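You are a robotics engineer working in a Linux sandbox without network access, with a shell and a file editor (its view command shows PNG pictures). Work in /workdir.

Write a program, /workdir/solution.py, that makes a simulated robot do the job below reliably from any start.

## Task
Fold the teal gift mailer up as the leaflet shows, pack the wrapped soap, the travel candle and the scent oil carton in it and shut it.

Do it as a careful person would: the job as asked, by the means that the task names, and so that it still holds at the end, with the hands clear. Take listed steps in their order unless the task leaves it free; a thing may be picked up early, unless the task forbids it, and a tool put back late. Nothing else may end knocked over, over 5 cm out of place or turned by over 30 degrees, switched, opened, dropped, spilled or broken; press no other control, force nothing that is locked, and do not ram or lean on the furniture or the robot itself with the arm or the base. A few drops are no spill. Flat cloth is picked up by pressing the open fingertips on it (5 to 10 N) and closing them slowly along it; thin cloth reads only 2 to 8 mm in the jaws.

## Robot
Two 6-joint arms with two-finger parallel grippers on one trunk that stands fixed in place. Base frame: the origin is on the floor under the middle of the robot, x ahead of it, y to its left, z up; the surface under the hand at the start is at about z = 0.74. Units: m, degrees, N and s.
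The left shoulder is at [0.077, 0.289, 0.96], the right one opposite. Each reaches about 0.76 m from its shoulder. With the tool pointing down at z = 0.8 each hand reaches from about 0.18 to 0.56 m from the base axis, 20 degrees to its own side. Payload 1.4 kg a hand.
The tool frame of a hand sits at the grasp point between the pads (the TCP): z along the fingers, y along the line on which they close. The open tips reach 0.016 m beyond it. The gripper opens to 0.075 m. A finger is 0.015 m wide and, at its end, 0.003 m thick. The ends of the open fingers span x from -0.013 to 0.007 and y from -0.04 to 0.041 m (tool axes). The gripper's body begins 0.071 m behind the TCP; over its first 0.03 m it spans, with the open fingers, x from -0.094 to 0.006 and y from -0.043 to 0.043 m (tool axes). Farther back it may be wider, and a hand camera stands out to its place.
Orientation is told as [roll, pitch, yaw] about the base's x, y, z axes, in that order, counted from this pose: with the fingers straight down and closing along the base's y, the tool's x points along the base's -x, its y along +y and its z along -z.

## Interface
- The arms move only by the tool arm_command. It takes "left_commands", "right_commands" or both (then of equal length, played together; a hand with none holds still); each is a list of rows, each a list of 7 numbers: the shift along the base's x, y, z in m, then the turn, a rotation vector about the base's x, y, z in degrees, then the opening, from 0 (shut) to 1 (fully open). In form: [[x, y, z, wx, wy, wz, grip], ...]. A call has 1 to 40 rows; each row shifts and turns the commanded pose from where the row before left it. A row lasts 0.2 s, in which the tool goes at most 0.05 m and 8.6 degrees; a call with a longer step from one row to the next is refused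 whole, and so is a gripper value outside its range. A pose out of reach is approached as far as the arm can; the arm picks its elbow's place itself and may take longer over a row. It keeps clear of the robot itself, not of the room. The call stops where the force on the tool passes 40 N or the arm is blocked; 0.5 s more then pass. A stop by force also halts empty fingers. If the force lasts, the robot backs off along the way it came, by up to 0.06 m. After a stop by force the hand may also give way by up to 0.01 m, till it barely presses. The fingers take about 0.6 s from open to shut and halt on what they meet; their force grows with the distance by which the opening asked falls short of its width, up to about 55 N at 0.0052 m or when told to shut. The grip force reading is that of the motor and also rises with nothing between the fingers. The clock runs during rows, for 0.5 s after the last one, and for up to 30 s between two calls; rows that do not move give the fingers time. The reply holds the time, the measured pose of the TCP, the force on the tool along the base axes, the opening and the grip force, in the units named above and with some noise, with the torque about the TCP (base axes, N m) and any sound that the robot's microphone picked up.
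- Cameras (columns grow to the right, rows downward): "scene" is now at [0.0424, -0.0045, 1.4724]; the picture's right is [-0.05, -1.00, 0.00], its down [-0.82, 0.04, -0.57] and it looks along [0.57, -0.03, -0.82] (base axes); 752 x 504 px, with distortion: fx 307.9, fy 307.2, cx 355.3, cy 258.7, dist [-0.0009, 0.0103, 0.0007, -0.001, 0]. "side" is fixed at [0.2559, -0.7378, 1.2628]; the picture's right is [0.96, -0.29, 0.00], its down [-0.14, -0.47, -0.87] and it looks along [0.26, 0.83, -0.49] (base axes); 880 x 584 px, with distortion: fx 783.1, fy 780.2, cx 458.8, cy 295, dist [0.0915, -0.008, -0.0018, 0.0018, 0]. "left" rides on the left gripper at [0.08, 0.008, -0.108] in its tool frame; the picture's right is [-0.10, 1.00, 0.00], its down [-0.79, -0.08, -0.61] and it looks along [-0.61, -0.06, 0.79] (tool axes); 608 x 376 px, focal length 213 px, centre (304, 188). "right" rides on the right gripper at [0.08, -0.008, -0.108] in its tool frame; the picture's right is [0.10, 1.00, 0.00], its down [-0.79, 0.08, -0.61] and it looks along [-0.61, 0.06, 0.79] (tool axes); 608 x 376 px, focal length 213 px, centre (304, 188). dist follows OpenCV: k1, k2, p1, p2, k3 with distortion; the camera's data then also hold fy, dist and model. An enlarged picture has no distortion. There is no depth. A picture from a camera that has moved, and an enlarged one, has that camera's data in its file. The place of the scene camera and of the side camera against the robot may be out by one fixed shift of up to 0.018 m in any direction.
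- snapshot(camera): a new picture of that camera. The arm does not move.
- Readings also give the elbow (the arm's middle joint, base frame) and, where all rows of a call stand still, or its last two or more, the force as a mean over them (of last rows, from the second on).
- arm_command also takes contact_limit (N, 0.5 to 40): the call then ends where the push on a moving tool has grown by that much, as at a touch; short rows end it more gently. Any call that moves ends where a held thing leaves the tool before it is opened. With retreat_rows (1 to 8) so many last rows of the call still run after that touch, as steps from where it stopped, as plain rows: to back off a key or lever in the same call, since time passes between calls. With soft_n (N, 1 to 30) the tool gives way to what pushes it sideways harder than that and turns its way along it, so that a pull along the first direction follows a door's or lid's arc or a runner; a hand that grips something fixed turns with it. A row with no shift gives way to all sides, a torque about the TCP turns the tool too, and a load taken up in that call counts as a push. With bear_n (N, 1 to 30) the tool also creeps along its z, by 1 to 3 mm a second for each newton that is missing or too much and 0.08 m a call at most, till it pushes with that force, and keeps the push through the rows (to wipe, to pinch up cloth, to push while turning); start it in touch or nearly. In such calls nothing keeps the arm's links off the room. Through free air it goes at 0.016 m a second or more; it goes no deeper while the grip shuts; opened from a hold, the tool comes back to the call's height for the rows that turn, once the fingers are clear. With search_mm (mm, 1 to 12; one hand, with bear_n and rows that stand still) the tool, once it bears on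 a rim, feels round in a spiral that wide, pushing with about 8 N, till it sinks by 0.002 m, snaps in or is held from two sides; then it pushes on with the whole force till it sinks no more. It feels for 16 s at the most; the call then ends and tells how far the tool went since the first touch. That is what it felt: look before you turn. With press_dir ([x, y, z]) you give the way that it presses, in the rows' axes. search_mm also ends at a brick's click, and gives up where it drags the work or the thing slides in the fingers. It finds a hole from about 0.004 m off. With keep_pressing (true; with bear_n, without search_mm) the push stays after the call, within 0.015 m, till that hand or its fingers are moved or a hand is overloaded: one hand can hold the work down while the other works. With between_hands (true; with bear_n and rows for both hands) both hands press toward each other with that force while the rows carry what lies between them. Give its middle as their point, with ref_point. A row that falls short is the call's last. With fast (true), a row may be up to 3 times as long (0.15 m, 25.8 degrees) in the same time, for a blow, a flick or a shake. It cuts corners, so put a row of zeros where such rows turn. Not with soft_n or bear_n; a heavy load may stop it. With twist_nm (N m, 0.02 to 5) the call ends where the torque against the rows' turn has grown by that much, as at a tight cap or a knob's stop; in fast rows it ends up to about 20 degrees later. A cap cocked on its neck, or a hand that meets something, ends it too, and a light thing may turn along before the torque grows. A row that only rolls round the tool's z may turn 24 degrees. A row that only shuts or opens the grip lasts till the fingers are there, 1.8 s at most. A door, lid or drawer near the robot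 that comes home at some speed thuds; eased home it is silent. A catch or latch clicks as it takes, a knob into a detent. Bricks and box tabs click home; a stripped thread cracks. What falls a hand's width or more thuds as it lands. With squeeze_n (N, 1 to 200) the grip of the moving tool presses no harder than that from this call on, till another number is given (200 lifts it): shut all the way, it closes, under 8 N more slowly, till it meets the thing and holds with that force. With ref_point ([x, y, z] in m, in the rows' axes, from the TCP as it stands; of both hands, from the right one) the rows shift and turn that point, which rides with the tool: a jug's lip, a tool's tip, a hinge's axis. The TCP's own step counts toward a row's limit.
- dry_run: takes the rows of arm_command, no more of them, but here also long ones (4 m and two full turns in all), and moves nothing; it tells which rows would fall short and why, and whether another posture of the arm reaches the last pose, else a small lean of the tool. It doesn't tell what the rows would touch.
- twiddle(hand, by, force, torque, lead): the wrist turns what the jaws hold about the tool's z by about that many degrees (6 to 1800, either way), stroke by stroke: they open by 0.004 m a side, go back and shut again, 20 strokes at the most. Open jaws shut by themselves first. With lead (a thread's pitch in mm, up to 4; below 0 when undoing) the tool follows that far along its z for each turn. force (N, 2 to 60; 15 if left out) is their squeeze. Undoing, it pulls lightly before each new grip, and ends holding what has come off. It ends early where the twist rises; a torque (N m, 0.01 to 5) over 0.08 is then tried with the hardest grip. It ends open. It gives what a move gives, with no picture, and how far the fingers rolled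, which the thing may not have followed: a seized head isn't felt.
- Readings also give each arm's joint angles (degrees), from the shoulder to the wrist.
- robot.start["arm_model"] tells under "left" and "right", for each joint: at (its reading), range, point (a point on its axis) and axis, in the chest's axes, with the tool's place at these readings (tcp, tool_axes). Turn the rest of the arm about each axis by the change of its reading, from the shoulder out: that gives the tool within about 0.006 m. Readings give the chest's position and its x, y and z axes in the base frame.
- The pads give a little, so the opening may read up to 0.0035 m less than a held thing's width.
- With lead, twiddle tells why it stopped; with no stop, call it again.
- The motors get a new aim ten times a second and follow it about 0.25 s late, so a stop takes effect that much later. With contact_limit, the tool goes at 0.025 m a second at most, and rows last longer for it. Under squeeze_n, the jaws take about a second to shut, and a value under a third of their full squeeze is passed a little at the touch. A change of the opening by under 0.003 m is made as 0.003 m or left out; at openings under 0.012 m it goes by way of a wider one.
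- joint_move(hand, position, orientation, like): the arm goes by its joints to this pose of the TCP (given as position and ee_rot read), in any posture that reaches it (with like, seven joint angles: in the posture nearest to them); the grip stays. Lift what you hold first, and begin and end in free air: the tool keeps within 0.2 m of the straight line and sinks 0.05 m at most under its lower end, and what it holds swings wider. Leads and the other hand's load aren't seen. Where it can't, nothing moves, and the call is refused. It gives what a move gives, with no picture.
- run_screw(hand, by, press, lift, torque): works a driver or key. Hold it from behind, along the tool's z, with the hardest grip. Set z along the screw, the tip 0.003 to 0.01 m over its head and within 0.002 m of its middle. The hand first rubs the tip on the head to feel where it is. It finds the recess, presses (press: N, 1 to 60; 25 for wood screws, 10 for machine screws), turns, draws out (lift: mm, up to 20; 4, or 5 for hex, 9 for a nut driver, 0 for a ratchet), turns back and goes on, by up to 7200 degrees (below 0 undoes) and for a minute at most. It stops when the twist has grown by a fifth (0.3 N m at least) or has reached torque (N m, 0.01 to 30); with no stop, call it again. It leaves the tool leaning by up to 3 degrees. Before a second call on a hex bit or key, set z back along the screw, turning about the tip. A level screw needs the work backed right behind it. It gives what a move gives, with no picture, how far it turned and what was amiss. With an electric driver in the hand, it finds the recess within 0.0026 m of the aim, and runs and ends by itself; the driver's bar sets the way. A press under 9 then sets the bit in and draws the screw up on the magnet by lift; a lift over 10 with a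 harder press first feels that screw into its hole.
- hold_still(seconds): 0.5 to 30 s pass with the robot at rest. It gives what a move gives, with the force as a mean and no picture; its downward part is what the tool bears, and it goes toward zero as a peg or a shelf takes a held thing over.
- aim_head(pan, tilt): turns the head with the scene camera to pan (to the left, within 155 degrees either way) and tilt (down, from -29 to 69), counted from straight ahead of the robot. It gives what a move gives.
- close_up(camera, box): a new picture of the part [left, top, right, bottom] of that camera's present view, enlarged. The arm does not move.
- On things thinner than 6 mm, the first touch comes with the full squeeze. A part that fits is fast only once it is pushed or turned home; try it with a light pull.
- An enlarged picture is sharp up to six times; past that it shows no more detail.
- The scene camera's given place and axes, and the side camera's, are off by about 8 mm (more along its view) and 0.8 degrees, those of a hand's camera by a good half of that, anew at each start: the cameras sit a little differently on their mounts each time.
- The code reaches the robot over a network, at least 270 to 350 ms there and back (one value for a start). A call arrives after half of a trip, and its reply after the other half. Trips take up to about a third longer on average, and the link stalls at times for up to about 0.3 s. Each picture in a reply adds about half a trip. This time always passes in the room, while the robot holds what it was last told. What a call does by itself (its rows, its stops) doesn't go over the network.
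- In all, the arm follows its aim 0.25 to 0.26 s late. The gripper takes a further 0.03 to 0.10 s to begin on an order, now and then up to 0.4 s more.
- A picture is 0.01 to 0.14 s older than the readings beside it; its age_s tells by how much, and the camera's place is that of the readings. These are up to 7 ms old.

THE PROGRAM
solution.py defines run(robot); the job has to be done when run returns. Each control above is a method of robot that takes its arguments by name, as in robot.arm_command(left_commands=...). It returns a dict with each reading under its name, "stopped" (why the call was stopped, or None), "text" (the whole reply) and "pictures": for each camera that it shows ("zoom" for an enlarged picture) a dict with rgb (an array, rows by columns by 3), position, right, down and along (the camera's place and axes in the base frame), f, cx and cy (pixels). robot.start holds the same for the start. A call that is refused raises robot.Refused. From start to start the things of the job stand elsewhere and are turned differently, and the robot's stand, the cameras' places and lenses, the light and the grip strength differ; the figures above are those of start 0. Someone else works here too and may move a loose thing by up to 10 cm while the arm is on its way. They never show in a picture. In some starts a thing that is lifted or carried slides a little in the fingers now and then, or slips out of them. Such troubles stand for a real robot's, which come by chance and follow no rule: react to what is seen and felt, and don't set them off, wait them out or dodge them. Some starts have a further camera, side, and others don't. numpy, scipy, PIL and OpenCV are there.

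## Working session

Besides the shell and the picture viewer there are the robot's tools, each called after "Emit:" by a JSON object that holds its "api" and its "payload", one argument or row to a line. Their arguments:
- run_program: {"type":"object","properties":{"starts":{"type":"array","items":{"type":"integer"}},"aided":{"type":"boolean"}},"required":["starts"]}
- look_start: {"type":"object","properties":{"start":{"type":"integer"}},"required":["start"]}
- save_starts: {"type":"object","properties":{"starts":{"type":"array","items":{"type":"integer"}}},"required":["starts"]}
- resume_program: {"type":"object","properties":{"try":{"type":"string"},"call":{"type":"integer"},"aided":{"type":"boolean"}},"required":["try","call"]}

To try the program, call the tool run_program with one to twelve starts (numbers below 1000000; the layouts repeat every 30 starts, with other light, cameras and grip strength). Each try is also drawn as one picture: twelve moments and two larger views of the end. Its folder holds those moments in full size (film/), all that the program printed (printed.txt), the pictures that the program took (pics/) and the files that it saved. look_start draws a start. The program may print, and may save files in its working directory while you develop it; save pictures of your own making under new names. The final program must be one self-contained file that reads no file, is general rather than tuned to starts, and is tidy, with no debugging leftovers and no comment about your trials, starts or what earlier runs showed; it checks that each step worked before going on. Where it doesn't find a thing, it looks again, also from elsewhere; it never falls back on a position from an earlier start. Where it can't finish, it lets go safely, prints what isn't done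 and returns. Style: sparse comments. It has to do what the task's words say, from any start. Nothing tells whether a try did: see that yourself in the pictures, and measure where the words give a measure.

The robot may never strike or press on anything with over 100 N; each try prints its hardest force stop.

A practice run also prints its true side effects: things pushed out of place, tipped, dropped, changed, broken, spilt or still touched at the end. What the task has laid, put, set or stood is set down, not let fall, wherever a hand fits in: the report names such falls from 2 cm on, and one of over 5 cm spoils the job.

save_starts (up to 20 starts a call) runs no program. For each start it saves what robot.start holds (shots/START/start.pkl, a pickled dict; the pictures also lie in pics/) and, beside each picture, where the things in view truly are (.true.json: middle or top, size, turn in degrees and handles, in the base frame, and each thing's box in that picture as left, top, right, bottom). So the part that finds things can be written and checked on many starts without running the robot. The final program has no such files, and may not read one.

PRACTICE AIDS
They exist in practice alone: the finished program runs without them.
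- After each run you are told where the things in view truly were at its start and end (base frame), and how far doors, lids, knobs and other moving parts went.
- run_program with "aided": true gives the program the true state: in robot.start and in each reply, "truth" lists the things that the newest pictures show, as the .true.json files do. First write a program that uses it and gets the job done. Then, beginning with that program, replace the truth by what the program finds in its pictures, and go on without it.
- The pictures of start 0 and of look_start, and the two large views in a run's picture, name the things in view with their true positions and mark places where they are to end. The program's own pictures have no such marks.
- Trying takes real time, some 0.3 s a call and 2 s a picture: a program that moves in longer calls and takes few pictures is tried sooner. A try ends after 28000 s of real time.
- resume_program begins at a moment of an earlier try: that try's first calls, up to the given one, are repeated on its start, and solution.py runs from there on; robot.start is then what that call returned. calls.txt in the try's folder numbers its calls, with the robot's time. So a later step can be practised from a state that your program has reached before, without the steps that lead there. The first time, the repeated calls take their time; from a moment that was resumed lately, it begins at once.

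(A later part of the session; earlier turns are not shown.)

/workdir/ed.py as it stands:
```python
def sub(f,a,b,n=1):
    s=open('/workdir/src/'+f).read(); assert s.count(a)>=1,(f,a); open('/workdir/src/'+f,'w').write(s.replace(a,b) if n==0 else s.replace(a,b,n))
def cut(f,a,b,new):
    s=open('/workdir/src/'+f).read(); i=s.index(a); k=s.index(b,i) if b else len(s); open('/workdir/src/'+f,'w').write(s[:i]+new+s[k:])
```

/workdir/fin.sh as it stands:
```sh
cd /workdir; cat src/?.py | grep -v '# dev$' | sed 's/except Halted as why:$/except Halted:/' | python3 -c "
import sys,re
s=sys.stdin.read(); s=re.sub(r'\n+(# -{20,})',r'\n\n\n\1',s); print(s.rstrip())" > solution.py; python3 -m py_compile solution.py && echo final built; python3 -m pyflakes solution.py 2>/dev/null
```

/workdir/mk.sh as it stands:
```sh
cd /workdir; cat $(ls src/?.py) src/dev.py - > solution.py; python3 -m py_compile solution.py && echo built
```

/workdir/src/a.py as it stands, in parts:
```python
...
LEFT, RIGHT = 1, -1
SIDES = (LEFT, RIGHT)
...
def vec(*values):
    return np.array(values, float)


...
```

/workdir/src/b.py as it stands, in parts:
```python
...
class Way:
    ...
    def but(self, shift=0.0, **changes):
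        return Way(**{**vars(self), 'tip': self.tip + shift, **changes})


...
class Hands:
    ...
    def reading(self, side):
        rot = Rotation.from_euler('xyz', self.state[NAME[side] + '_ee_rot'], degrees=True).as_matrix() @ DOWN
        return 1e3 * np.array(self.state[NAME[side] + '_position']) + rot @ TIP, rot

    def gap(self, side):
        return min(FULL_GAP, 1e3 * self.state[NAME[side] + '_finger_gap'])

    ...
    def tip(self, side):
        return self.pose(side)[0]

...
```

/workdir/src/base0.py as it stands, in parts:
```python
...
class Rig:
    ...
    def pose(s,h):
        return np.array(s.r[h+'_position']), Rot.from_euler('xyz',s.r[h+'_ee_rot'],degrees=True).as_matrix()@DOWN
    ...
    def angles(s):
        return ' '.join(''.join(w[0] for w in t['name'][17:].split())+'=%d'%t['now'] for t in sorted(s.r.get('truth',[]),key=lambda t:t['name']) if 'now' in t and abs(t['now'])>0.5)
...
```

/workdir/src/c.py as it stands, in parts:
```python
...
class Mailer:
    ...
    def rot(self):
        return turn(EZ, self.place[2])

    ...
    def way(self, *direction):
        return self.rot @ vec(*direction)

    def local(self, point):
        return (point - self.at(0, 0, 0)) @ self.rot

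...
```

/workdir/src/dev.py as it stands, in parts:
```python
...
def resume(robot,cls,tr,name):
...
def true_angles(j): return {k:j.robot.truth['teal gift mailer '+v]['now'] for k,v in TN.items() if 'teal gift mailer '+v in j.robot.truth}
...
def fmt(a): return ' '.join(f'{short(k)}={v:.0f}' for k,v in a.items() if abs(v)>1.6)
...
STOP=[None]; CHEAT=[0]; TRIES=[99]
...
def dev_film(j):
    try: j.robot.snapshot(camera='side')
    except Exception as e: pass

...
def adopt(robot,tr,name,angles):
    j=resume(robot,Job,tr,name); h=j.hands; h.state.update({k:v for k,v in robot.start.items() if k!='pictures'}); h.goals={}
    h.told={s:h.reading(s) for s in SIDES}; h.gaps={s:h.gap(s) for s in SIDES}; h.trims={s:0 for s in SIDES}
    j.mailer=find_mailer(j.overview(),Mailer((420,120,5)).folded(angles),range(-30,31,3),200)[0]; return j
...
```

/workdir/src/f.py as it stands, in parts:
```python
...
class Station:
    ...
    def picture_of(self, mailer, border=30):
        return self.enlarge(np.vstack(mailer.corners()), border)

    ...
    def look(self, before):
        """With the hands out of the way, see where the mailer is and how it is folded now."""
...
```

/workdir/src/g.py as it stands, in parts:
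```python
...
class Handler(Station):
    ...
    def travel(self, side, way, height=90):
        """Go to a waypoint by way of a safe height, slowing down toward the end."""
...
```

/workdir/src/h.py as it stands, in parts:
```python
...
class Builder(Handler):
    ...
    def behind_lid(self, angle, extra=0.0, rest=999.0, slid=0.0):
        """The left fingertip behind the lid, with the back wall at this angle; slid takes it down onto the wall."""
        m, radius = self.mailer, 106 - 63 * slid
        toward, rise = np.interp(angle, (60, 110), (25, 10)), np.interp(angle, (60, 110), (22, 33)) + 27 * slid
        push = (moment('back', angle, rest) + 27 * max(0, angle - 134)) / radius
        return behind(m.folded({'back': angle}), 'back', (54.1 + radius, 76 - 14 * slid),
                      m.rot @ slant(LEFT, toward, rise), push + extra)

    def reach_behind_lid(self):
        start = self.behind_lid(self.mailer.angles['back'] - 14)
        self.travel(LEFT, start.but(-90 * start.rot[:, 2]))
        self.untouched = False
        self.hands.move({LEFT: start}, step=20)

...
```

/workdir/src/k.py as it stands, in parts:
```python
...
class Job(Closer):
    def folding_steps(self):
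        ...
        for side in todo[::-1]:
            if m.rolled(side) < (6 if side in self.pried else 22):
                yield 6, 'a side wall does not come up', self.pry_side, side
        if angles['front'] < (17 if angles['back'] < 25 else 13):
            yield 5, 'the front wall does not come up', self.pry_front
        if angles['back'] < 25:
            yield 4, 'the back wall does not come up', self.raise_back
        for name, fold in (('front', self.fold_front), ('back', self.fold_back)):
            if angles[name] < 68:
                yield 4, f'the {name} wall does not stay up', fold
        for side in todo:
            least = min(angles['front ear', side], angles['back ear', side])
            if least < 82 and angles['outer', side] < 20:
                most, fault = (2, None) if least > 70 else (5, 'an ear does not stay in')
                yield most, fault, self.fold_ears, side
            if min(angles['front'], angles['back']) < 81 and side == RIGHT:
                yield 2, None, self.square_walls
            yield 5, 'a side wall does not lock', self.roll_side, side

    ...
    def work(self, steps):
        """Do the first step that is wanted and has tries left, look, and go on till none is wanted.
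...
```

```bash
cd /workdir && sed -n '149,237p' runs/100_start216/calls.txt | awk '{printf "%s:%s%s ", $1,$2,($4=="close_up"?"*":"")}'; echo; head -c 1500 runs/100_start216/printed.txt
sh mk.sh <<'F'
def run(robot):
    j=resume(robot,Job,'101_start216','square_walls1'); h=j.hands; h.state.update({k:v for k,v in robot.start.items() if k!='pictures'}); h.goals={}
    h.told={s:h.reading(s) for s in SIDES}; h.gaps={s:h.gap(s) for s in SIDES}
    j.mailer.place=vec(424.5,265.6,18.7); m=j.mailer
    print(robot.start['text'][:900])
    for s in SIDES: print(s,m.local(h.tip(s)), h.pose(s)[1][:,2]@m.rot)
    for a in (50,55,60,65,70): w=j.behind_lid(a); print(a,m.local(w.tip),w.rot[:,2]@m.rot)
    j.picture_of(m); print(fmt(true_angles(j))); dev_film(j)
F
```

```text
149:375.9 150:379.7 151:380.0* 152:386.3 153:386.6* 154:392.2 155:395.9 156:396.2* 157:398.2 158:400.6 159:402.6 160:403.7 161:405.7 162:408.3 163:409.8 164:411.8 165:413.2 166:418.5 167:420.5 168:424.3 169:424.6* 170:430.0 171:430.3* 172:436.5 173:436.8* 174:440.1 175:442.3 176:444.9 177:447.4 178:451.0 179:451.3* 180:456.2 181:456.6* 182:462.6 183:462.9* 184:465.5 185:468.5 186:469.7 187:473.8 188:474.1* 189:480.6 190:480.9* 191:486.4 192:489.9 193:490.2* 194:492.2 195:497.9 196:501.7 197:504.9 198:509.2 199:511.4 200:515.5 201:515.8* 202:522.3 203:522.6* 204:528.4 205:531.8 206:532.1* 207:534.1 208:536.5 209:538.6 210:540.7 211:543.4 212:544.8 213:546.8 214:548.2 215:553.5 216:555.5 217:559.5 218:559.9* 219:566.3 220:566.6* 221:572.4 222:575.8 223:576.2* 224:578.1 225:580.5 226:582.6 227:584.8 228:587.4 229:588.8 230:590.8 231:592.4 232:597.6 233:599.6 234:603.7 235:604.0* 236:605.6 237:606.8 
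Not done: the mailer is not folded, not packed, not shut (the back wall does not stay up).
built
```

Emit:
{"api": "resume_program", "payload": {
  "try": "100_start216",
  "call": 194,
  "aided": true
}}

```text
start 216: the program ran to its end; ended at 493 s after 2 calls; force stops 0; side effects: gift mailer right side is still touched; gift mailer left dust is still touched; picture: runs/103_start216/film.png
truly, at the start (base frame, m): teal gift mailer middle [0.384, 0.332, 0.741], turned -63.0 degrees; wrapped soap middle [0.345, -0.182, 0.759], turned -21.0 degrees; teal gift mailer inside top [0.387, 0.334, 0.743], turned -63.0 degrees; travel candle middle [0.384, -0.101, 0.761], turned -24.0 degrees; scent oil carton middle [0.412, -0.02, 0.761], turned -29.0 degrees; teal gift mailer front wall middle [0.311, 0.295, 0.741], turned to 0.0 degrees (shut 90.0, open 0.0); teal gift mailer right front ear middle [0.363, 0.194, 0.741], turned to -0.0 degrees (shut 90.0, open 0.0); teal gift mailer right outer wall middle [0.438, 0.224, 0.741], turned to -0.0 degrees (shut 90.0, open 0.0); teal gift mailer left front ear middle [0.261, 0.397, 0.741], turned to -0.0 degrees (shut 90.0, open 0.0); teal gift mailer right wall top middle [0.452, 0.196, 0.741], turned to 0.0 degrees (shut 90.0, open 0.0); teal gift mailer right inner wall middle [0.466, 0.169, 0.741], turned to 0.0 degrees (shut 90.0, open 0.0); teal gift mailer left outer wall middle [0.329, 0.44, 0.741], turned to -0.0 degrees (shut 90.0, open 0.0); teal gift mailer back wall middle [0.456, 0.369, 0.741], turned to -0.0 degrees (shut 90.0, open 0.0); teal gift mailer right back ear middle [0.506, 0.267, 0.741], turned to 0.0 degrees (shut 90.0, open 0.0); teal gift mailer left wall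 top middle [0.315, 0.467, 0.741], turned to 0.0 degrees (shut 90.0, open 0.0); gift goods board middle [0.381, -0.099, 0.744], turned -24.0 degrees
truly, at the end (base frame, m): teal gift mailer middle [0.418, 0.263, 0.742], turned -72.0 degrees; wrapped soap middle [0.345, -0.182, 0.759], turned -21.0 degrees; teal gift mailer inside top [0.422, 0.265, 0.744], turned -72.0 degrees; travel candle middle [0.384, -0.101, 0.761], turned -24.0 degrees; scent oil carton middle [0.412, -0.02, 0.761], turned -29.0 degrees; teal gift mailer right wall top middle [0.466, 0.119, 0.742], turned to 0.9 degrees (shut 90.0, open 0.0); teal gift mailer right outer wall middle [0.456, 0.149, 0.741], turned to 0.4 degrees (shut 90.0, open 0.0); teal gift mailer left lid wing middle [0.511, 0.401, 0.818], turned to 1.8 degrees (shut 90.0, open 0.0); teal gift mailer right inner wall middle [0.475, 0.091, 0.749], turned to 14.4 degrees (shut 90.0, open 0.0); teal gift mailer right front ear middle [0.41, 0.167, 0.773], turned to 93.3 degrees (shut 90.0, open 0.0); teal gift mailer right back ear middle [0.501, 0.193, 0.777], turned to 82.5 degrees (shut 90.0, open 0.0); teal gift mailer left back ear middle [0.453, 0.394, 0.759], turned to -7.9 degrees (shut 90.0, open 0.0); teal gift mailer lid middle [0.543, 0.304, 0.816], turned to -1.5 degrees (shut 90.0, open 0.0); teal gift mailer back wall middle [0.488, 0.286, 0.762], turned to 44.4 degrees (shut 90.0, open 0.0); teal gift mailer tuck flap middle [0.596, 0.322, 0.868], turned to 0.5 degrees (shut 90.0, open 0.0); teal gift mailer left outer wall middle [0.38, 0.378, 0.743], turned to -0.1 degrees (shut 90.0, open 0.0)
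truly, parts that move: teal gift mailer front wall turns from 90 (shut) to 0 (open) degrees: 0 at the start, 0 to 74.5 on the way, 74.5 at the end; teal gift mailer right front ear turns from 90 (shut) to 0 (open) degrees: -0 at the start, -0 to 93.3 on the way, 93.3 at the end; teal gift mailer right outer wall turns from 90 (shut) to 0 (open) degrees: -0 at the start, -0 to 0.4 on the way, 0.4 at the end; teal gift mailer left front ear turns from 90 (shut) to 0 (open) degrees: -0 at the start, -21.5 to -0 on the way, -21.5 at the end; teal gift mailer right wall top turns from 90 (shut) to 0 (open) degrees: 0 at the start, 0 to 0.9 on the way, 0.9 at the end; teal gift mailer right inner wall turns from 90 (shut) to 0 (open) degrees: 0 at the start, 0 to 14.4 on the way, 14.4 at the end; teal gift mailer left outer wall turns from 90 (shut) to 0 (open) degrees: -0 at the start, -0.1 to -0 on the way, -0.1 at the end; teal gift mailer back wall turns from 90 (shut) to 0 (open) degrees: -0 at the start, -0 to 69.3 on the way, 44.4 at the end
clock: 492.2
left_position: [0.5066, 0.3704, 0.8159]
left_ee_rot: [-63.4, 2.2, 44.9]
left_contact_force: [-1.3, 0.9, 1.7]
left_moment: [0.03, 0.01, -0.03]
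left_finger_gap: 0.0
left_finger_force: 36.5
left_joint angles: [-29.1, 48.7, 0.0, 100.4, 4.0, 30.1, 32.8]
left_elbow: [0.2509, 0.4062, 1.1342]
right_position: [0.4465, 0.1464, 0.7615]
right_ee_rot: [-17.4, -26.2, 115.3]
right_contact_force: [-1.2, 1.1, 20.2]
right_moment: [-0.08, 0.01, -0.05]
right_finger_gap: 0.0
right_finger_force: 38.3
right_joint angles: [48.3, 65.3, 0.0, 57.2, 30.3, 74.3, -59.1]
right_elbow: [0.2329, -0.1059, 1.0701]
left joints allow a turn about the tool's z of: [160.0, -80.0]
chest position: [-0.0003, -0.0001, 0.9601]
chest axes: [[1.0, 0.0, 0.0003], [0.0, 1.0, 0.0001], [-0.0003, -0.0001, 1.0]]
head pan, tilt: [6.0, 59.9]
stops so far: 1
1 [122.1  75.   85.9] [ 0.4 -0.8 -0.4]
-1 [  -6.8 -127.8   -5.4] [ 0.2  0.4 -0.9]
50 [128.   76.   77.6] [ 0.4 -0.8 -0.4]
55 [121.3  76.   83.6] [ 0.4 -0.8 -0.4]
60 [114.1  76.   89. ] [ 0.4 -0.8 -0.4]
65 [106.5  76.   93.8] [ 0.4 -0.8 -0.4]
70 [98.4 76.  97.9] [ 0.3 -0.8 -0.4]
front=75 back=44 Lfrea=-23 Lbaea=-8 Lin=14 Lwi=2 Rfrea=93 Rbaea=82 Rin=14
```

```bash
cd /workdir && python3 - <<'E'
from ed import *
sub('h.py',"self.travel(LEFT, start.but(-90 * start.rot[:, 2]))","self.travel(LEFT, start.but(self.mailer.way(0, 80, 5)))")
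sub('k.py',"""            if angles[name] < 68:
""","""            # An ear that is folded in meets the base, and keeps its wall from being creased further.
            if angles[name] < 68 and max(angles[name + ' ear', side] for side in SIDES) < 35:
""")
sub('k.py',"yield 2, None, self.square_walls","yield 3, None, self.square_walls")
E
sh mk.sh <<'F'
def run(robot):
    j=adopt(robot,'101_start216','square_walls1',{'front':83,'back':57,('front ear',-1):90,('back ear',-1):88,('inner',1):14,('inner',-1):14,('front ear',1):-22,('back ear',1):-10})
    j.look(j.mailer); print(fmt(true_angles(j))); STOP[0]='fold_ears1'
    try: j.work(j.folding_steps)
    except Stop: pass
    print(fmt(true_angles(j)))
F
```

```text
built
```

Emit:
{"api": "resume_program", "payload": {
  "try": "100_start216",
  "call": 235,
  "aided": true
}}

```text
start 216: the program crashed; ended at 1007 s after 182 calls; force stops 0; side effects: none; picture: runs/104_start216/film.png
truly, at the start (base frame, m): teal gift mailer middle [0.384, 0.332, 0.741], turned -63.0 degrees; wrapped soap middle [0.345, -0.182, 0.759], turned -21.0 degrees; teal gift mailer inside top [0.387, 0.334, 0.743], turned -63.0 degrees; travel candle middle [0.384, -0.101, 0.761], turned -24.0 degrees; scent oil carton middle [0.412, -0.02, 0.761], turned -29.0 degrees; teal gift mailer front wall middle [0.311, 0.295, 0.741], turned to 0.0 degrees (shut 90.0, open 0.0); teal gift mailer right front ear middle [0.363, 0.194, 0.741], turned to -0.0 degrees (shut 90.0, open 0.0); teal gift mailer right outer wall middle [0.438, 0.224, 0.741], turned to -0.0 degrees (shut 90.0, open 0.0); teal gift mailer left front ear middle [0.261, 0.397, 0.741], turned to -0.0 degrees (shut 90.0, open 0.0); teal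 gift mailer right wall top middle [0.452, 0.196, 0.741], turned to 0.0 degrees (shut 90.0, open 0.0); teal gift mailer right inner wall middle [0.466, 0.169, 0.741], turned to 0.0 degrees (shut 90.0, open 0.0); teal gift mailer left outer wall middle [0.329, 0.44, 0.741], turned to -0.0 degrees (shut 90.0, open 0.0); teal gift mailer back wall middle [0.456, 0.369, 0.741], turned to -0.0 degrees (shut 90.0, open 0.0); teal gift mailer right back ear middle [0.506, 0.267, 0.741], turned to 0.0 degrees (shut 90.0, open 0.0); teal gift mailer left wall top middle [0.315, 0.467, 0.741], turned to 0.0 degrees (shut 90.0, open 0.0); gift goods board middle [0.381, -0.099, 0.744], turned -24.0 degrees
truly, at the end (base frame, m): teal gift mailer middle [0.388, 0.256, 0.741], turned -65.0 degrees; wrapped soap middle [0.345, -0.182, 0.759], turned -21.0 degrees; teal gift mailer inside top [0.392, 0.257, 0.743], turned -65.0 degrees; travel candle middle [0.384, -0.101, 0.761], turned -24.0 degrees; scent oil carton middle [0.412, -0.02, 0.761], turned -29.0 degrees; teal gift mailer left inner wall middle [0.312, 0.42, 0.748], turned to 14.6 degrees (shut 90.0, open 0.0); teal gift mailer left lid wing middle [0.413, 0.379, 0.848], turned to 8.2 degrees (shut 90.0, open 0.0); teal gift mailer left front ear middle [0.28, 0.328, 0.766], turned to -21.4 degrees (shut 90.0, open 0.0); teal gift mailer left wall top middle [0.324, 0.393, 0.742], turned to 0.3 degrees (shut 90.0, open 0.0); teal gift mailer left outer wall middle [0.337, 0.365, 0.742], turned to 0.0 degrees (shut 90.0, open 0.0); teal gift mailer left back ear middle [0.397, 0.385, 0.766], turned to -8.1 degrees (shut 90.0, open 0.0); teal gift mailer tuck flap middle [0.473, 0.295, 0.921], turned to 0.4 degrees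 (shut 90.0, open 0.0); teal gift mailer lid middle [0.459, 0.288, 0.846], turned to 0.5 degrees (shut 90.0, open 0.0); teal gift mailer front wall middle [0.335, 0.231, 0.768], turned to 79.8 degrees (shut 90.0, open 0.0); teal gift mailer back wall middle [0.443, 0.281, 0.768], turned to 77.2 degrees (shut 90.0, open 0.0); teal gift mailer right front ear middle [0.395, 0.158, 0.771], turned to 86.9 degrees (shut 90.0, open 0.0)
truly, parts that move: teal gift mailer front wall turns from 90 (shut) to 0 (open) degrees: 0 at the start, 0 to 83.4 on the way, 79.8 at the end; teal gift mailer right front ear turns from 90 (shut) to 0 (open) degrees: -0 at the start, -0 to 113.7 on the way, 86.9 at the end; teal gift mailer right outer wall turns from 90 (shut) to 0 (open) degrees: -0 at the start, -0 to 92.5 on the way, 89.6 at the end; teal gift mailer left front ear turns from 90 (shut) to 0 (open) degrees: -0 at the start, -21.5 to -0 on the way, -21.4 at the end; teal gift mailer right wall top turns from 90 (shut) to 0 (open) degrees: 0 at the start, 0 to 72.5 on the way, 41.1 at the end; teal gift mailer right inner wall turns from 90 (shut) to 0 (open) degrees: 0 at the start, 0 to 123.1 on the way, 72.8 at the end; teal gift mailer left outer wall turns from 90 (shut) to 0 (open) degrees: -0 at the start, -0.1 to 0.1 on the way, 0 at the end; teal gift mailer back wall turns from 90 (shut) to 0 (open) degrees: -0 at the start, -0 to 82.4 on the way, 77.2 at the end
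 -3. -90.  19.] F[ 0.9  0.3 -1.2] | front=80 back=79 Rbaea=90 Rou=90 Rto=56 Rin=123 | [397. 258.  23.] 
  tilt 0 8.4 r:[ -5. -84.  19.] F[  0.2  -0.5 -16.4] | back=81 lid=0 Rto=60 Rin=119 | [395. 257.  23.] 
  tilt 9 11.1 r:[ -6. -84.  18.] F[ -2.2  -6.4 -11.6] | front=81 Rto=63 Rin=117 | [395. 258.  24.] 
  tilt 14 14.1 r:[ -5. -84.  19.] F[ -2.3  -6.3 -10.9] | Rto=66 Rin=114 | [396. 258.  24.] 
  tilt 18 17.1 r:[ -5. -85.  19.] F[ -2.4  -6.1 -10.4] | Rto=67 Rin=113 | [396. 258.  24.] 
  tilt 22 19.8 r:[ -5. -86.  18.] F[ -2.1  -5.8 -10. ] | back=82 Rto=68 Rin=112 | [396. 258.  24.] 
  ease 0.65 21.6 r:[ -5. -89.  18.] F[-1.7 -4.2 -5.6] | front=82 Rto=70 Rin=110 | [396. 258.  24.] 
  ease 0.35 22.8 r:[ -4. -90.  18.] F[-1.6 -2.8 -2.4] |  | [396. 258.  24.] 
  ease 0.15 23.4 r:[ -4. -92.  17.] F[-0.8 -1.5 -0.2] |  | [396. 258.  24.] 
  loose 38.4 r:[ -5. -94.  17.] F[-0.6 -0.2 -1.1] | Rou=90 Rto=64 | [396. 258.  24.] 
  look 316 [394.5 258.8  25.2] 0.86/366 Rfrea=87 Rbaea=49 | off [6.5 2.8 0.2] 
== roll_side-4 call 316 t=974
   posture (array([347.1, 298.4, 742.5]), array([[-0.9, -0.3,  0.4],
       [-0.4,  0.9, -0.2],
       [-0.3, -0.3, -0.9]])) 0.9
  ! 319 arm_command None ["left hand out of reach, approached as far as the arm can: row 11 (row 11: the arm would meet the robot's body; short by 0.007 m and 1.0 degrees)"]
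   HALTED row 11 (row 11: the arm would meet the robot's body; short by 0.007 m and 1.0 degrees)
  look 323 [395.  258.6  25.2] 0.86/364 Rbaea=78 | off [7.  2.6 0.2] 
== roll_side-5 call 323 t=990
   posture (array([347.7, 298.2, 742.5]), array([[-0.9, -0.3,  0.4],
       [-0.4,  0.9, -0.2],
       [-0.3, -0.3, -0.9]])) 1.2
  ! 326 arm_command None ["left hand out of reach, approached as far as the arm can: row 11 (row 11: the arm would meet the robot's body; short by 0.004 m and 1.0 degrees)"]
   HALTED row 11 (row 11: the arm would meet the robot's body; short by 0.004 m and 1.0 degrees)
  look 330 [395.3 258.1  25.3] 0.85/359 back=75 Rbaea=81 Rto=49 Rwi=2 | off [7.3 2.1 0.3] 
Traceback (most recent call last):
  File "solution.py", line 2240, in run
    try: j.work(j.folding_steps)
         ~~~~~~^^^^^^^^^^^^^^^^^
  File "solution.py", line 2055, in work
    raise GiveUp(fault)
<run_path>.GiveUp: a side wall does not lock
```

```bash
cd /workdir && grep -E '^==|look|rolled|pinched|HALT|loose' runs/104_start216/printed.txt | cut -c1-170 | head -30
```

```text
  look 150 [426.4 263.2  17.1] 0.96/404 front=82 back=57 lid=-3 Lfrea=-20 Lbaea=-8 Lto=4 Lin=13 Lwi=3 Rfrea=92 Rbaea=83 Rou=-3 Rto=8 Rin=10 Rwi=4 | off [7.4 2.2 0.1] Lto 
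== square_walls1 call 150 t=0
  look 163 [424.9 263.8  17.9] 0.93/390 back=79 lid=1 Rwi=-1 | off [ 6.9  2.8 -0.1] Lwi 4!=8
== square_walls2 call 163 t=647
  look 176 [423.  263.2  18.3] 0.94/393 Lwi=6 | off [7.  2.2 0.3] 
== square_walls3 call 176 t=688
  look 189 [421.4 263.2  18.9] 0.93/391  | off [ 7.4  2.2 -0.1] Lto 4!=0
== roll_side-1 call 189 t=729
  rolled r:[ -3. -90.  63.] F[ 1.4  0.2 -5.9] | Rfrea=113 Rbaea=102 Rou=92 Rto=66 Rin=36 | [415. 261.  19.] 
  pinched 8.4 r:[  1. -91.  20.] F[ 0.1  0.4 -0.9] | back=80 Rbaea=90 Rou=90 Rto=58 Rin=122 | [416. 258.  19.] 
  loose 37.8 r:[ -1. -95.  18.] F[-0.3 -0.3 -0.5] | front=82 Rou=90 Rto=64 Rin=109 | [411. 258.  20.] 
  look 242 [411.4 260.1  21.2] 0.90/381 front=78 Rfrea=85 Rbaea=42 Rou=50 Rto=46 Rin=67 | off [6.4 2.1 0.2] Lto 3!=0 Rfrea 85!=88
== roll_side-2 call 242 t=827
  pinched 8.7 r:[ -5. -90.  22.] F[ 1.9  0.5 -2.4] | front=80 back=79 Rbaea=90 Rou=90 Rto=56 Rin=123 | [405. 258.  21.] 
  loose 37.8 r:[ -1. -94.  22.] F[-0.2  0.  -0.4] | Rto=65 | [404. 259.  22.] 
  look 279 [403.6 260.3  23.4] 0.87/370  | off [6.6 2.3 0.4] Rfrea 84!=88
== roll_side-3 call 279 t=901
  pinched 8.7 r:[ -3. -90.  19.] F[ 0.9  0.3 -1.2] | front=80 back=79 Rbaea=90 Rou=90 Rto=56 Rin=123 | [397. 258.  23.] 
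  loose 38.4 r:[ -5. -94.  17.] F[-0.6 -0.2 -1.1] | Rou=90 Rto=64 | [396. 258.  24.] 
  look 316 [394.5 258.8  25.2] 0.86/366 Rfrea=87 Rbaea=49 | off [6.5 2.8 0.2] 
== roll_side-4 call 316 t=974
   HALTED row 11 (row 11: the arm would meet the robot's body; short by 0.007 m and 1.0 degrees)
  look 323 [395.  258.6  25.2] 0.86/364 Rbaea=78 | off [7.  2.6 0.2] 
== roll_side-5 call 323 t=990
   HALTED row 11 (row 11: the arm would meet the robot's body; short by 0.004 m and 1.0 degrees)
  look 330 [395.3 258.1  25.3] 0.85/359 back=75 Rbaea=81 Rto=49 Rwi=2 | off [7.3 2.1 0.3] 
```

```bash
cd /workdir && python3 - <<'E'
from ed import *
sub('k.py',"yield 3, None, self.square_walls","yield 2, None, self.square_walls")
E
sh fin.sh && python3 lint.py; diff final_100.py solution.py; cp solution.py final_105.py
```

```text
final built
1279c1279
<         self.travel(LEFT, start.but(-90 * start.rot[:, 2]))
---
>         self.travel(LEFT, start.but(self.mailer.way(0, 80, 5)))
1959c1959,1960
<             if angles[name] < 68:
---
>             # An ear that is folded in meets the base, and keeps its wall from being creased further.
>             if angles[name] < 68 and max(angles[name + ' ear', side] for side in SIDES) < 35:
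```

Emit:
{"api": "run_program", "payload": {
  "starts": [240,241,242,243,245,246,247,248,249,250,251,276],
  "aided": false
}}

```text
start 240: the program ran to its end; ended at 1057 s after 454 calls; force stops 1, the hardest at 40 N; side effects: none; picture: runs/105_start240/film.png
truly, at the start (base frame, m): teal gift mailer middle [0.413, 0.13, 0.741], turned -81.0 degrees; wrapped soap middle [0.474, -0.154, 0.759], turned 101.0 degrees; teal gift mailer inside top [0.417, 0.131, 0.743], turned -81.0 degrees; travel candle middle [0.385, -0.163, 0.761], turned 98.0 degrees; scent oil carton middle [0.302, -0.182, 0.761], turned 93.0 degrees; gift goods board middle [0.385, -0.167, 0.744], turned 98.0 degrees; teal gift mailer front wall middle [0.332, 0.117, 0.741], turned to 0.0 degrees (shut 90.0, open 0.0); teal gift mailer right front ear middle [0.351, 0.005, 0.741], turned to -0.0 degrees (shut 90.0, open 0.0); teal gift mailer left front ear middle [0.316, 0.23, 0.741], turned to -0.0 degrees (shut 90.0, open 0.0); teal gift mailer right inner wall middle [0.441, -0.05, 0.741], turned to 0.0 degrees (shut 90.0, open 0.0); teal gift mailer right outer wall middle [0.431, 0.01, 0.741], turned to -0.0 degrees (shut 90.0, open 0.0); teal gift mailer left outer wall middle [0.394, 0.249, 0.741], turned to -0.0 degrees (shut 90.0, open 0.0); teal gift mailer right wall top middle [0.436, -0.02, 0.741], turned to 0.0 degrees (shut 90.0, open 0.0); teal gift mailer back wall middle [0.493, 0.143, 0.741], turned to -0.0 degrees (shut 90.0, open 0.0); teal gift mailer left wall top middle [0.389, 0.28, 0.741], turned to 0.0 degrees (shut 90.0, open 0.0); teal gift mailer right back ear middle [0.509, 0.03, 0.741], turned to 0.0 degrees (shut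 90.0, open 0.0)
truly, at the end (base frame, m): teal gift mailer middle [0.422, 0.107, 0.741], turned -83.0 degrees; wrapped soap middle [0.428, 0.062, 0.753], turned 7.0 degrees; teal gift mailer inside top [0.425, 0.108, 0.743], turned -83.0 degrees; travel candle middle [0.436, 0.12, 0.755], turned 82.0 degrees; scent oil carton middle [0.419, 0.161, 0.755], turned 10.0 degrees; teal gift mailer left front ear middle [0.381, 0.193, 0.768], turned to 89.5 degrees (shut 90.0, open 0.0); teal gift mailer left wall top middle [0.411, 0.197, 0.796], turned to 93.2 degrees (shut 90.0, open 0.0); gift goods board middle [0.385, -0.167, 0.744], turned 98.0 degrees; teal gift mailer left outer wall middle [0.411, 0.2, 0.769], turned to 89.5 degrees (shut 90.0, open 0.0); teal gift mailer left inner wall middle [0.412, 0.193, 0.769], turned to 86.1 degrees (shut 90.0, open 0.0); teal gift mailer left lid wing middle [0.412, 0.188, 0.774], turned to 90.7 degrees (shut 90.0, open 0.0); teal gift mailer left back ear middle [0.441, 0.2, 0.767], turned to 89.5 degrees (shut 90.0, open 0.0); teal gift mailer front wall middle [0.367, 0.101, 0.769], turned to 89.1 degrees (shut 90.0, open 0.0); teal gift mailer tuck flap middle [0.37, 0.101, 0.768], turned to 88.3 degrees (shut 90.0, open 0.0); teal gift mailer lid middle [0.422, 0.107, 0.794], turned to 91.2 degrees (shut 90.0, open 0.0)
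truly, parts that move: teal gift mailer front wall turns from 90 (shut) to 0 (open) degrees: 0 at the start, 0 to 148.8 on the way, 89.1 at the end; teal gift mailer right front ear turns from 90 (shut) to 0 (open) degrees: -0 at the start, -33.3 to 169 on the way, 89.5 at the end; teal gift mailer left front ear turns from 90 (shut) to 0 (open) degrees: -0 at the start, -33.3 to 153.4 on the way, 89.5 at the end; teal gift mailer right inner wall turns from 90 (shut) to 0 (open) degrees: 0 at the start, -0.3 to 111.4 on the way, 100.6 at the end; teal gift mailer right outer wall turns from 90 (shut) to 0 (open) degrees: -0 at the start, -0.1 to 91.5 on the way, 89.6 at the end; teal gift mailer left outer wall turns from 90 (shut) to 0 (open) degrees: -0 at the start, -0.1 to 90.5 on the way, 89.5 at the end; teal gift mailer right wall top turns from 90 (shut) to 0 (open) degrees: 0 at the start, -0.3 to 87.9 on the way, 78.5 at the end; teal gift mailer back wall turns from 90 (shut) to 0 (open) degrees: -0 at the start, -0 to 148.6 on the way, 91.3 at the end
The mailer is folded, packed and shut.

start 241: the program ran to its end; ended at 1080 s after 453 calls; force stops 0; side effects: none; picture: runs/105_start241/film.png
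truly, at the start (base frame, m): teal gift mailer middle [0.485, 0.069, 0.741], turned -86.0 degrees; wrapped soap middle [0.397, -0.226, 0.759], turned -85.0 degrees; teal gift mailer inside top [0.489, 0.069, 0.743], turned -86.0 degrees; travel candle middle [0.487, -0.227, 0.761], turned -88.0 degrees; scent oil carton middle [0.572, -0.217, 0.761], turned -93.0 degrees; teal gift mailer front wall middle [0.404, 0.062, 0.741], turned to 0.0 degrees (shut 90.0, open 0.0); teal gift mailer left front ear middle [0.396, 0.176, 0.741], turned to -0.0 degrees (shut 90.0, open 0.0); teal gift mailer right front ear middle [0.414, -0.051, 0.741], turned to -0.0 degrees (shut 90.0, open 0.0); teal gift mailer left outer wall middle [0.475, 0.189, 0.741], turned to -0.0 degrees (shut 90.0, open 0.0); teal gift mailer left wall top middle [0.473, 0.22, 0.741], turned to 0.0 degrees (shut 90.0, open 0.0); teal gift mailer left inner wall middle [0.471, 0.25, 0.741], turned to 0.0 degrees (shut 90.0, open 0.0); teal gift mailer right outer wall middle [0.494, -0.052, 0.741], turned to -0.0 degrees (shut 90.0, open 0.0); gift goods board middle [0.487, -0.223, 0.744], turned -88.0 degrees; teal gift mailer right wall top middle [0.496, -0.083, 0.741], turned to 0.0 degrees (shut 90.0, open 0.0); teal gift mailer back wall middle [0.566, 0.075, 0.741], turned to -0.0 degrees (shut 90.0, open 0.0); teal gift mailer left back ear middle [0.556, 0.188, 0.741], turned to 0.0 degrees (shut 90.0, open 0.0)
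truly, at the end (base frame, m): teal gift mailer middle [0.418, 0.084, 0.741], turned -88.0 degrees; wrapped soap middle [0.423, 0.037, 0.753], turned 1.0 degrees; teal gift mailer inside top [0.422, 0.084, 0.743], turned -88.0 degrees; travel candle middle [0.433, 0.095, 0.755], turned -97.0 degrees; scent oil carton middle [0.415, 0.136, 0.755], turned -175.0 degrees; teal gift mailer left front ear middle [0.384, 0.174, 0.768], turned to 89.5 degrees (shut 90.0, open 0.0); teal gift mailer left wall top middle [0.415, 0.174, 0.796], turned to 92.2 degrees (shut 90.0, open 0.0); teal gift mailer left outer wall middle [0.415, 0.178, 0.769], turned to 89.5 degrees (shut 90.0, open 0.0); gift goods board middle [0.487, -0.223, 0.744], turned -88.0 degrees; teal gift mailer left inner wall middle [0.415, 0.171, 0.769], turned to 87.1 degrees (shut 90.0, open 0.0); teal gift mailer left lid wing middle [0.416, 0.164, 0.774], turned to 97.2 degrees (shut 90.0, open 0.0); teal gift mailer left back ear middle [0.445, 0.175, 0.767], turned to 89.5 degrees (shut 90.0, open 0.0); teal gift mailer front wall middle [0.363, 0.083, 0.769], turned to 89.2 degrees (shut 90.0, open 0.0); teal gift mailer tuck flap middle [0.366, 0.083, 0.768], turned to 88.2 degrees (shut 90.0, open 0.0); teal gift mailer lid middle [0.418, 0.084, 0.794], turned to 91.3 degrees (shut 90.0, open 0.0)
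truly, parts that move: teal gift mailer front wall turns from 90 (shut) to 0 (open) degrees: 0 at the start, 0 to 148.8 on the way, 89.2 at the end; teal gift mailer left front ear turns from 90 (shut) to 0 (open) degrees: -0 at the start, -33.3 to 152.5 on the way, 89.5 at the end; teal gift mailer right front ear turns from 90 (shut) to 0 (open) degrees: -0 at the start, -33.3 to 171.3 on the way, 89.5 at the end; teal gift mailer left outer wall turns from 90 (shut) to 0 (open) degrees: -0 at the start, -0.1 to 90.5 on the way, 89.5 at the end; teal gift mailer left wall top turns from 90 (shut) to 0 (open) degrees: 0 at the start, 0 to 98.2 on the way, 92.2 at the end; teal gift mailer left inner wall turns from 90 (shut) to 0 (open) degrees: 0 at the start, 0 to 108.6 on the way, 87.1 at the end; teal gift mailer right outer wall turns from 90 (shut) to 0 (open) degrees: -0 at the start, -0.1 to 90.6 on the way, 89.5 at the end; teal gift mailer right wall top turns from 90 (shut) to 0 (open) degrees: 0 at the start, 0 to 95.1 on the way, 92.9 at the end
The mailer is folded, packed and shut.

start 242: the program ran to its end; ended at 1028 s after 438 calls; force stops 0; side effects: none; picture: runs/105_start242/film.png
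truly, at the start (base frame, m): teal gift mailer middle [0.455, 0.201, 0.741], turned -97.0 degrees; wrapped soap middle [0.475, -0.156, 0.759], turned -35.0 degrees; teal gift mailer inside top [0.459, 0.2, 0.743], turned -97.0 degrees; travel candle middle [0.534, -0.087, 0.761], turned -38.0 degrees; scent oil carton middle [0.581, -0.016, 0.761], turned -43.0 degrees; teal gift mailer right front ear middle [0.361, 0.098, 0.741], turned to -0.0 degrees (shut 90.0, open 0.0); teal gift mailer front wall middle [0.375, 0.211, 0.741], turned to 0.0 degrees (shut 90.0, open 0.0); teal gift mailer right outer wall middle [0.439, 0.081, 0.741], turned to -0.0 degrees (shut 90.0, open 0.0); teal gift mailer right wall top middle [0.435, 0.05, 0.741], turned to 0.0 degrees (shut 90.0, open 0.0); teal gift mailer right inner wall middle [0.431, 0.02, 0.741], turned to 0.0 degrees (shut 90.0, open 0.0); teal gift mailer left front ear middle [0.39, 0.324, 0.741], turned to -0.0 degrees (shut 90.0, open 0.0); teal gift mailer right back ear middle [0.52, 0.078, 0.741], turned to 0.0 degrees (shut 90.0, open 0.0); teal gift mailer back wall middle [0.536, 0.19, 0.741], turned to -0.0 degrees (shut 90.0, open 0.0); teal gift mailer left outer wall middle [0.471, 0.321, 0.741], turned to -0.0 degrees (shut 90.0, open 0.0); teal gift mailer left wall top middle [0.475, 0.351, 0.741], turned to 0.0 degrees (shut 90.0, open 0.0); teal gift mailer left back ear middle [0.549, 0.303, 0.741], turned to 0.0 degrees (shut 90.0, open 0.0)
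truly, at the end (base frame, m): teal gift mailer middle [0.412, 0.095, 0.741], turned -89.0 degrees; wrapped soap middle [0.415, 0.047, 0.753], turned 2.0 degrees; teal gift mailer inside top [0.416, 0.095, 0.743], turned -89.0 degrees; travel candle middle [0.43, 0.105, 0.755], turned -60.0 degrees; scent oil carton middle [0.409, 0.146, 0.755], turned 3.0 degrees; teal gift mailer left wall top middle [0.411, 0.185, 0.796], turned to 92.5 degrees (shut 90.0, open 0.0); teal gift mailer left front ear middle [0.38, 0.185, 0.768], turned to 89.5 degrees (shut 90.0, open 0.0); teal gift mailer left outer wall middle [0.41, 0.188, 0.769], turned to 89.5 degrees (shut 90.0, open 0.0); teal gift mailer left inner wall middle [0.411, 0.181, 0.769], turned to 86.7 degrees (shut 90.0, open 0.0); teal gift mailer left lid wing middle [0.411, 0.175, 0.774], turned to 94.2 degrees (shut 90.0, open 0.0); teal gift mailer left back ear middle [0.44, 0.185, 0.767], turned to 89.5 degrees (shut 90.0, open 0.0); teal gift mailer front wall middle [0.357, 0.094, 0.769], turned to 89.1 degrees (shut 90.0, open 0.0); teal gift mailer tuck flap middle [0.36, 0.094, 0.768], turned to 88.3 degrees (shut 90.0, open 0.0); teal gift mailer lid middle [0.412, 0.095, 0.794], turned to 91.2 degrees (shut 90.0, open 0.0)
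truly, parts that move: teal gift mailer right front ear turns from 90 (shut) to 0 (open) degrees: -0 at the start, -44.8 to 168.3 on the way, 89.5 at the end; teal gift mailer front wall turns from 90 (shut) to 0 (open) degrees: 0 at the start, 0 to 152.1 on the way, 89.1 at the end; teal gift mailer right outer wall turns from 90 (shut) to 0 (open) degrees: -0 at the start, -0.1 to 90.5 on the way, 89.5 at the end; teal gift mailer right wall top turns from 90 (shut) to 0 (open) degrees: 0 at the start, 0 to 94.2 on the way, 83.1 at the end; teal gift mailer right inner wall turns from 90 (shut) to 0 (open) degrees: 0 at the start, -0.1 to 110.2 on the way, 96.1 at the end; teal gift mailer left front ear turns from 90 (shut) to 0 (open) degrees: -0 at the start, -44.8 to 153.2 on the way, 89.5 at the end; teal gift mailer right back ear turns from 90 (shut) to 0 (open) degrees: 0 at the start, -24.6 to 159.6 on the way, 89.5 at the end; teal gift mailer back wall turns from 90 (shut) to 0 (open) degrees: -0 at the start, -0.1 to 148.1 on the way, 91.3 at the end
The mailer is folded, packed and shut.

start 243: the program ran to its end; ended at 1046 s after 452 calls; force stops 0; side effects: none; picture: runs/105_start243/film.png
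truly, at the start (base frame, m): teal gift mailer middle [0.424, 0.196, 0.741], turned -98.0 degrees; wrapped soap middle [0.323, -0.21, 0.759], turned -77.0 degrees; teal gift mailer inside top [0.428, 0.195, 0.743], turned -98.0 degrees; travel candle middle [0.413, -0.198, 0.761], turned -80.0 degrees; scent oil carton middle [0.495, -0.176, 0.761], turned -85.0 degrees; teal gift mailer front wall middle [0.344, 0.207, 0.741], turned to 0.0 degrees (shut 90.0, open 0.0); teal gift mailer right front ear middle [0.33, 0.094, 0.741], turned to -0.0 degrees (shut 90.0, open 0.0); teal gift mailer right outer wall middle [0.408, 0.076, 0.741], turned to -0.0 degrees (shut 90.0, open 0.0); teal gift mailer left front ear middle [0.36, 0.319, 0.741], turned to -0.0 degrees (shut 90.0, open 0.0); teal gift mailer right wall top middle [0.404, 0.045, 0.741], turned to 0.0 degrees (shut 90.0, open 0.0); teal gift mailer back wall middle [0.505, 0.185, 0.741], turned to -0.0 degrees (shut 90.0, open 0.0); teal gift mailer left outer wall middle [0.44, 0.316, 0.741], turned to -0.0 degrees (shut 90.0, open 0.0); gift goods board middle [0.412, -0.194, 0.744], turned -80.0 degrees; teal gift mailer right inner wall middle [0.4, 0.015, 0.741], turned to 0.0 degrees (shut 90.0, open 0.0); teal gift mailer right back ear middle [0.489, 0.073, 0.741], turned to 0.0 degrees (shut 90.0, open 0.0); teal gift mailer left wall top middle [0.444, 0.346, 0.741], turned to 0.0 degrees (shut 90.0, open 0.0)
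truly, at the end (base frame, m): teal gift mailer middle [0.413, 0.098, 0.741], turned -88.0 degrees; wrapped soap middle [0.416, 0.052, 0.753], turned 3.0 degrees; teal gift mailer inside top [0.417, 0.098, 0.743], turned -88.0 degrees; travel candle middle [0.43, 0.109, 0.755], turned -94.0 degrees; scent oil carton middle [0.411, 0.151, 0.755], turned -177.0 degrees; gift goods board middle [0.412, -0.194, 0.744], turned -80.0 degrees; teal gift mailer left front ear middle [0.38, 0.187, 0.768], turned to 89.5 degrees (shut 90.0, open 0.0); teal gift mailer left wall top middle [0.411, 0.188, 0.796], turned to 93.0 degrees (shut 90.0, open 0.0); teal gift mailer left outer wall middle [0.41, 0.191, 0.769], turned to 89.5 degrees (shut 90.0, open 0.0); teal gift mailer left inner wall middle [0.411, 0.184, 0.769], turned to 86.2 degrees (shut 90.0, open 0.0); teal gift mailer left lid wing middle [0.411, 0.178, 0.774], turned to 94.2 degrees (shut 90.0, open 0.0); teal gift mailer left back ear middle [0.44, 0.189, 0.767], turned to 89.5 degrees (shut 90.0, open 0.0); teal gift mailer front wall middle [0.359, 0.096, 0.769], turned to 89.1 degrees (shut 90.0, open 0.0); teal gift mailer tuck flap middle [0.362, 0.096, 0.768], turned to 88.4 degrees (shut 90.0, open 0.0); teal gift mailer lid middle [0.414, 0.098, 0.794], turned to 91.2 degrees (shut 90.0, open 0.0)
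truly, parts that move: teal gift mailer front wall turns from 90 (shut) to 0 (open) degrees: 0 at the start, 0 to 149.8 on the way, 89.1 at the end; teal gift mailer right front ear turns from 90 (shut) to 0 (open) degrees: -0 at the start, -35.8 to 162.9 on the way, 89.5 at the end; teal gift mailer right outer wall turns from 90 (shut) to 0 (open) degrees: -0 at the start, -0.1 to 90.5 on the way, 89.5 at the end; teal gift mailer left front ear turns from 90 (shut) to 0 (open) degrees: -0 at the start, -35.8 to 152.2 on the way, 89.5 at the end; teal gift mailer right wall top turns from 90 (shut) to 0 (open) degrees: 0 at the start, 0 to 91.1 on the way, 82.7 at the end; teal gift mailer back wall turns from 90 (shut) to 0 (open) degrees: -0 at the start, -0.1 to 148.5 on the way, 91.4 at the end; teal gift mailer left outer wall turns from 90 (shut) to 0 (open) degrees: -0 at the start, -0.1 to 90.5 on the way, 89.5 at the end; teal gift mailer right inner wall turns from 90 (shut) to 0 (open) degrees: 0 at the start, -0.1 to 110.7 on the way, 96.5 at the end
The mailer is folded, packed and shut.

start 245: the program ran to its end; ended at 1138 s after 484 calls; force stops 0; side effects: none; picture: runs/105_start245/film.png
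truly, at the start (base frame, m): teal gift mailer middle [0.387, 0.163, 0.741], turned -53.0 degrees; wrapped soap middle [0.411, -0.265, 0.759], turned -11.0 degrees; teal gift mailer inside top [0.39, 0.166, 0.743], turned -53.0 degrees; travel candle middle [0.437, -0.179, 0.761], turned -14.0 degrees; scent oil carton middle [0.451, -0.095, 0.761], turned -19.0 degrees; teal gift mailer front wall middle [0.322, 0.115, 0.741], turned to 0.0 degrees (shut 90.0, open 0.0); teal gift mailer left front ear middle [0.255, 0.206, 0.741], turned to -0.0 degrees (shut 90.0, open 0.0); teal gift mailer left outer wall middle [0.315, 0.26, 0.741], turned to -0.0 degrees (shut 90.0, open 0.0); teal gift mailer right front ear middle [0.391, 0.024, 0.741], turned to -0.0 degrees (shut 90.0, open 0.0); teal gift mailer left wall top middle [0.296, 0.285, 0.741], turned to 0.0 degrees (shut 90.0, open 0.0); teal gift mailer right outer wall middle [0.46, 0.066, 0.741], turned to -0.0 degrees (shut 90.0, open 0.0); teal gift mailer back wall middle [0.453, 0.212, 0.741], turned to -0.0 degrees (shut 90.0, open 0.0); teal gift mailer left inner wall middle [0.278, 0.309, 0.741], turned to 0.0 degrees (shut 90.0, open 0.0); teal gift mailer left back ear middle [0.383, 0.302, 0.741], turned to 0.0 degrees (shut 90.0, open 0.0); teal gift mailer right wall top middle [0.478, 0.042, 0.741], turned to 0.0 degrees (shut 90.0, open 0.0); gift goods board middle [0.433, -0.178, 0.744], turned -14.0 degrees
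truly, at the end (base frame, m): teal gift mailer middle [0.421, 0.101, 0.741], turned -89.0 degrees; wrapped soap middle [0.422, 0.057, 0.753], turned 1.0 degrees; teal gift mailer inside top [0.425, 0.102, 0.743], turned -89.0 degrees; travel candle middle [0.438, 0.113, 0.755], turned -28.0 degrees; scent oil carton middle [0.423, 0.157, 0.755], turned 1.0 degrees; gift goods board middle [0.433, -0.178, 0.744], turned -14.0 degrees; teal gift mailer left front ear middle [0.39, 0.191, 0.768], turned to 89.5 degrees (shut 90.0, open 0.0); teal gift mailer left wall top middle [0.42, 0.192, 0.796], turned to 91.8 degrees (shut 90.0, open 0.0); teal gift mailer left outer wall middle [0.42, 0.195, 0.769], turned to 89.5 degrees (shut 90.0, open 0.0); teal gift mailer left inner wall middle [0.42, 0.188, 0.769], turned to 87.4 degrees (shut 90.0, open 0.0); teal gift mailer left lid wing middle [0.421, 0.181, 0.774], turned to 97.0 degrees (shut 90.0, open 0.0); teal gift mailer left back ear middle [0.45, 0.192, 0.767], turned to 89.5 degrees (shut 90.0, open 0.0); teal gift mailer front wall middle [0.367, 0.101, 0.769], turned to 89.2 degrees (shut 90.0, open 0.0); teal gift mailer tuck flap middle [0.37, 0.101, 0.768], turned to 88.3 degrees (shut 90.0, open 0.0); teal gift mailer lid middle [0.422, 0.101, 0.794], turned to 91.2 degrees (shut 90.0, open 0.0)
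truly, parts that move: teal gift mailer front wall turns from 90 (shut) to 0 (open) degrees: 0 at the start, 0 to 150.6 on the way, 89.2 at the end; teal gift mailer left front ear turns from 90 (shut) to 0 (open) degrees: -0 at the start, -39.9 to 154.1 on the way, 89.5 at the end; teal gift mailer left outer wall turns from 90 (shut) to 0 (open) degrees: -0 at the start, -0.2 to 90.5 on the way, 89.5 at the end; teal gift mailer right front ear turns from 90 (shut) to 0 (open) degrees: -0 at the start, -39.6 to 171.8 on the way, 89.5 at the end; teal gift mailer left wall top turns from 90 (shut) to 0 (open) degrees: 0 at the start, 0 to 98.4 on the way, 91.8 at the end; teal gift mailer right outer wall turns from 90 (shut) to 0 (open) degrees: -0 at the start, -0.1 to 90.9 on the way, 89.5 at the end; teal gift mailer back wall turns from 90 (shut) to 0 (open) degrees: -0 at the start, -0 to 148 on the way, 91.3 at the end; teal gift mailer left inner wall turns from 90 (shut) to 0 (open) degrees: 0 at the start, -0.1 to 107.3 on the way, 87.4 at the end
The mailer is folded, packed and shut.

start 246: the program ran to its end; ended at 1073 s after 451 calls; force stops 0; side effects: none; picture: runs/105_start246/film.png
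truly, at the start (base frame, m): teal gift mailer middle [0.384, 0.332, 0.741], turned -63.0 degrees; wrapped soap middle [0.345, -0.182, 0.759], turned -21.0 degrees; teal gift mailer inside top [0.387, 0.334, 0.743], turned -63.0 degrees; travel candle middle [0.384, -0.101, 0.761], turned -24.0 degrees; scent oil carton middle [0.412, -0.02, 0.761], turned -29.0 degrees; teal gift mailer right front ear middle [0.363, 0.194, 0.741], turned to -0.0 degrees (shut 90.0, open 0.0); teal gift mailer front wall middle [0.311, 0.295, 0.741], turned to 0.0 degrees (shut 90.0, open 0.0); teal gift mailer right outer wall middle [0.438, 0.224, 0.741], turned to -0.0 degrees (shut 90.0, open 0.0); teal gift mailer right wall top middle [0.452, 0.196, 0.741], turned to 0.0 degrees (shut 90.0, open 0.0); teal gift mailer right inner wall middle [0.466, 0.169, 0.741], turned to 0.0 degrees (shut 90.0, open 0.0); teal gift mailer left front ear middle [0.261, 0.397, 0.741], turned to -0.0 degrees (shut 90.0, open 0.0); teal gift mailer right back ear middle [0.506, 0.267, 0.741], turned to 0.0 degrees (shut 90.0, open 0.0); teal gift mailer back wall middle [0.456, 0.369, 0.741], turned to -0.0 degrees (shut 90.0, open 0.0); teal gift mailer left outer wall middle [0.329, 0.44, 0.741], turned to -0.0 degrees (shut 90.0, open 0.0); teal gift mailer left wall top middle [0.315, 0.467, 0.741], turned to 0.0 degrees (shut 90.0, open 0.0); teal gift mailer left back ear middle [0.404, 0.469, 0.741], turned to 0.0 degrees (shut 90.0, open 0.0)
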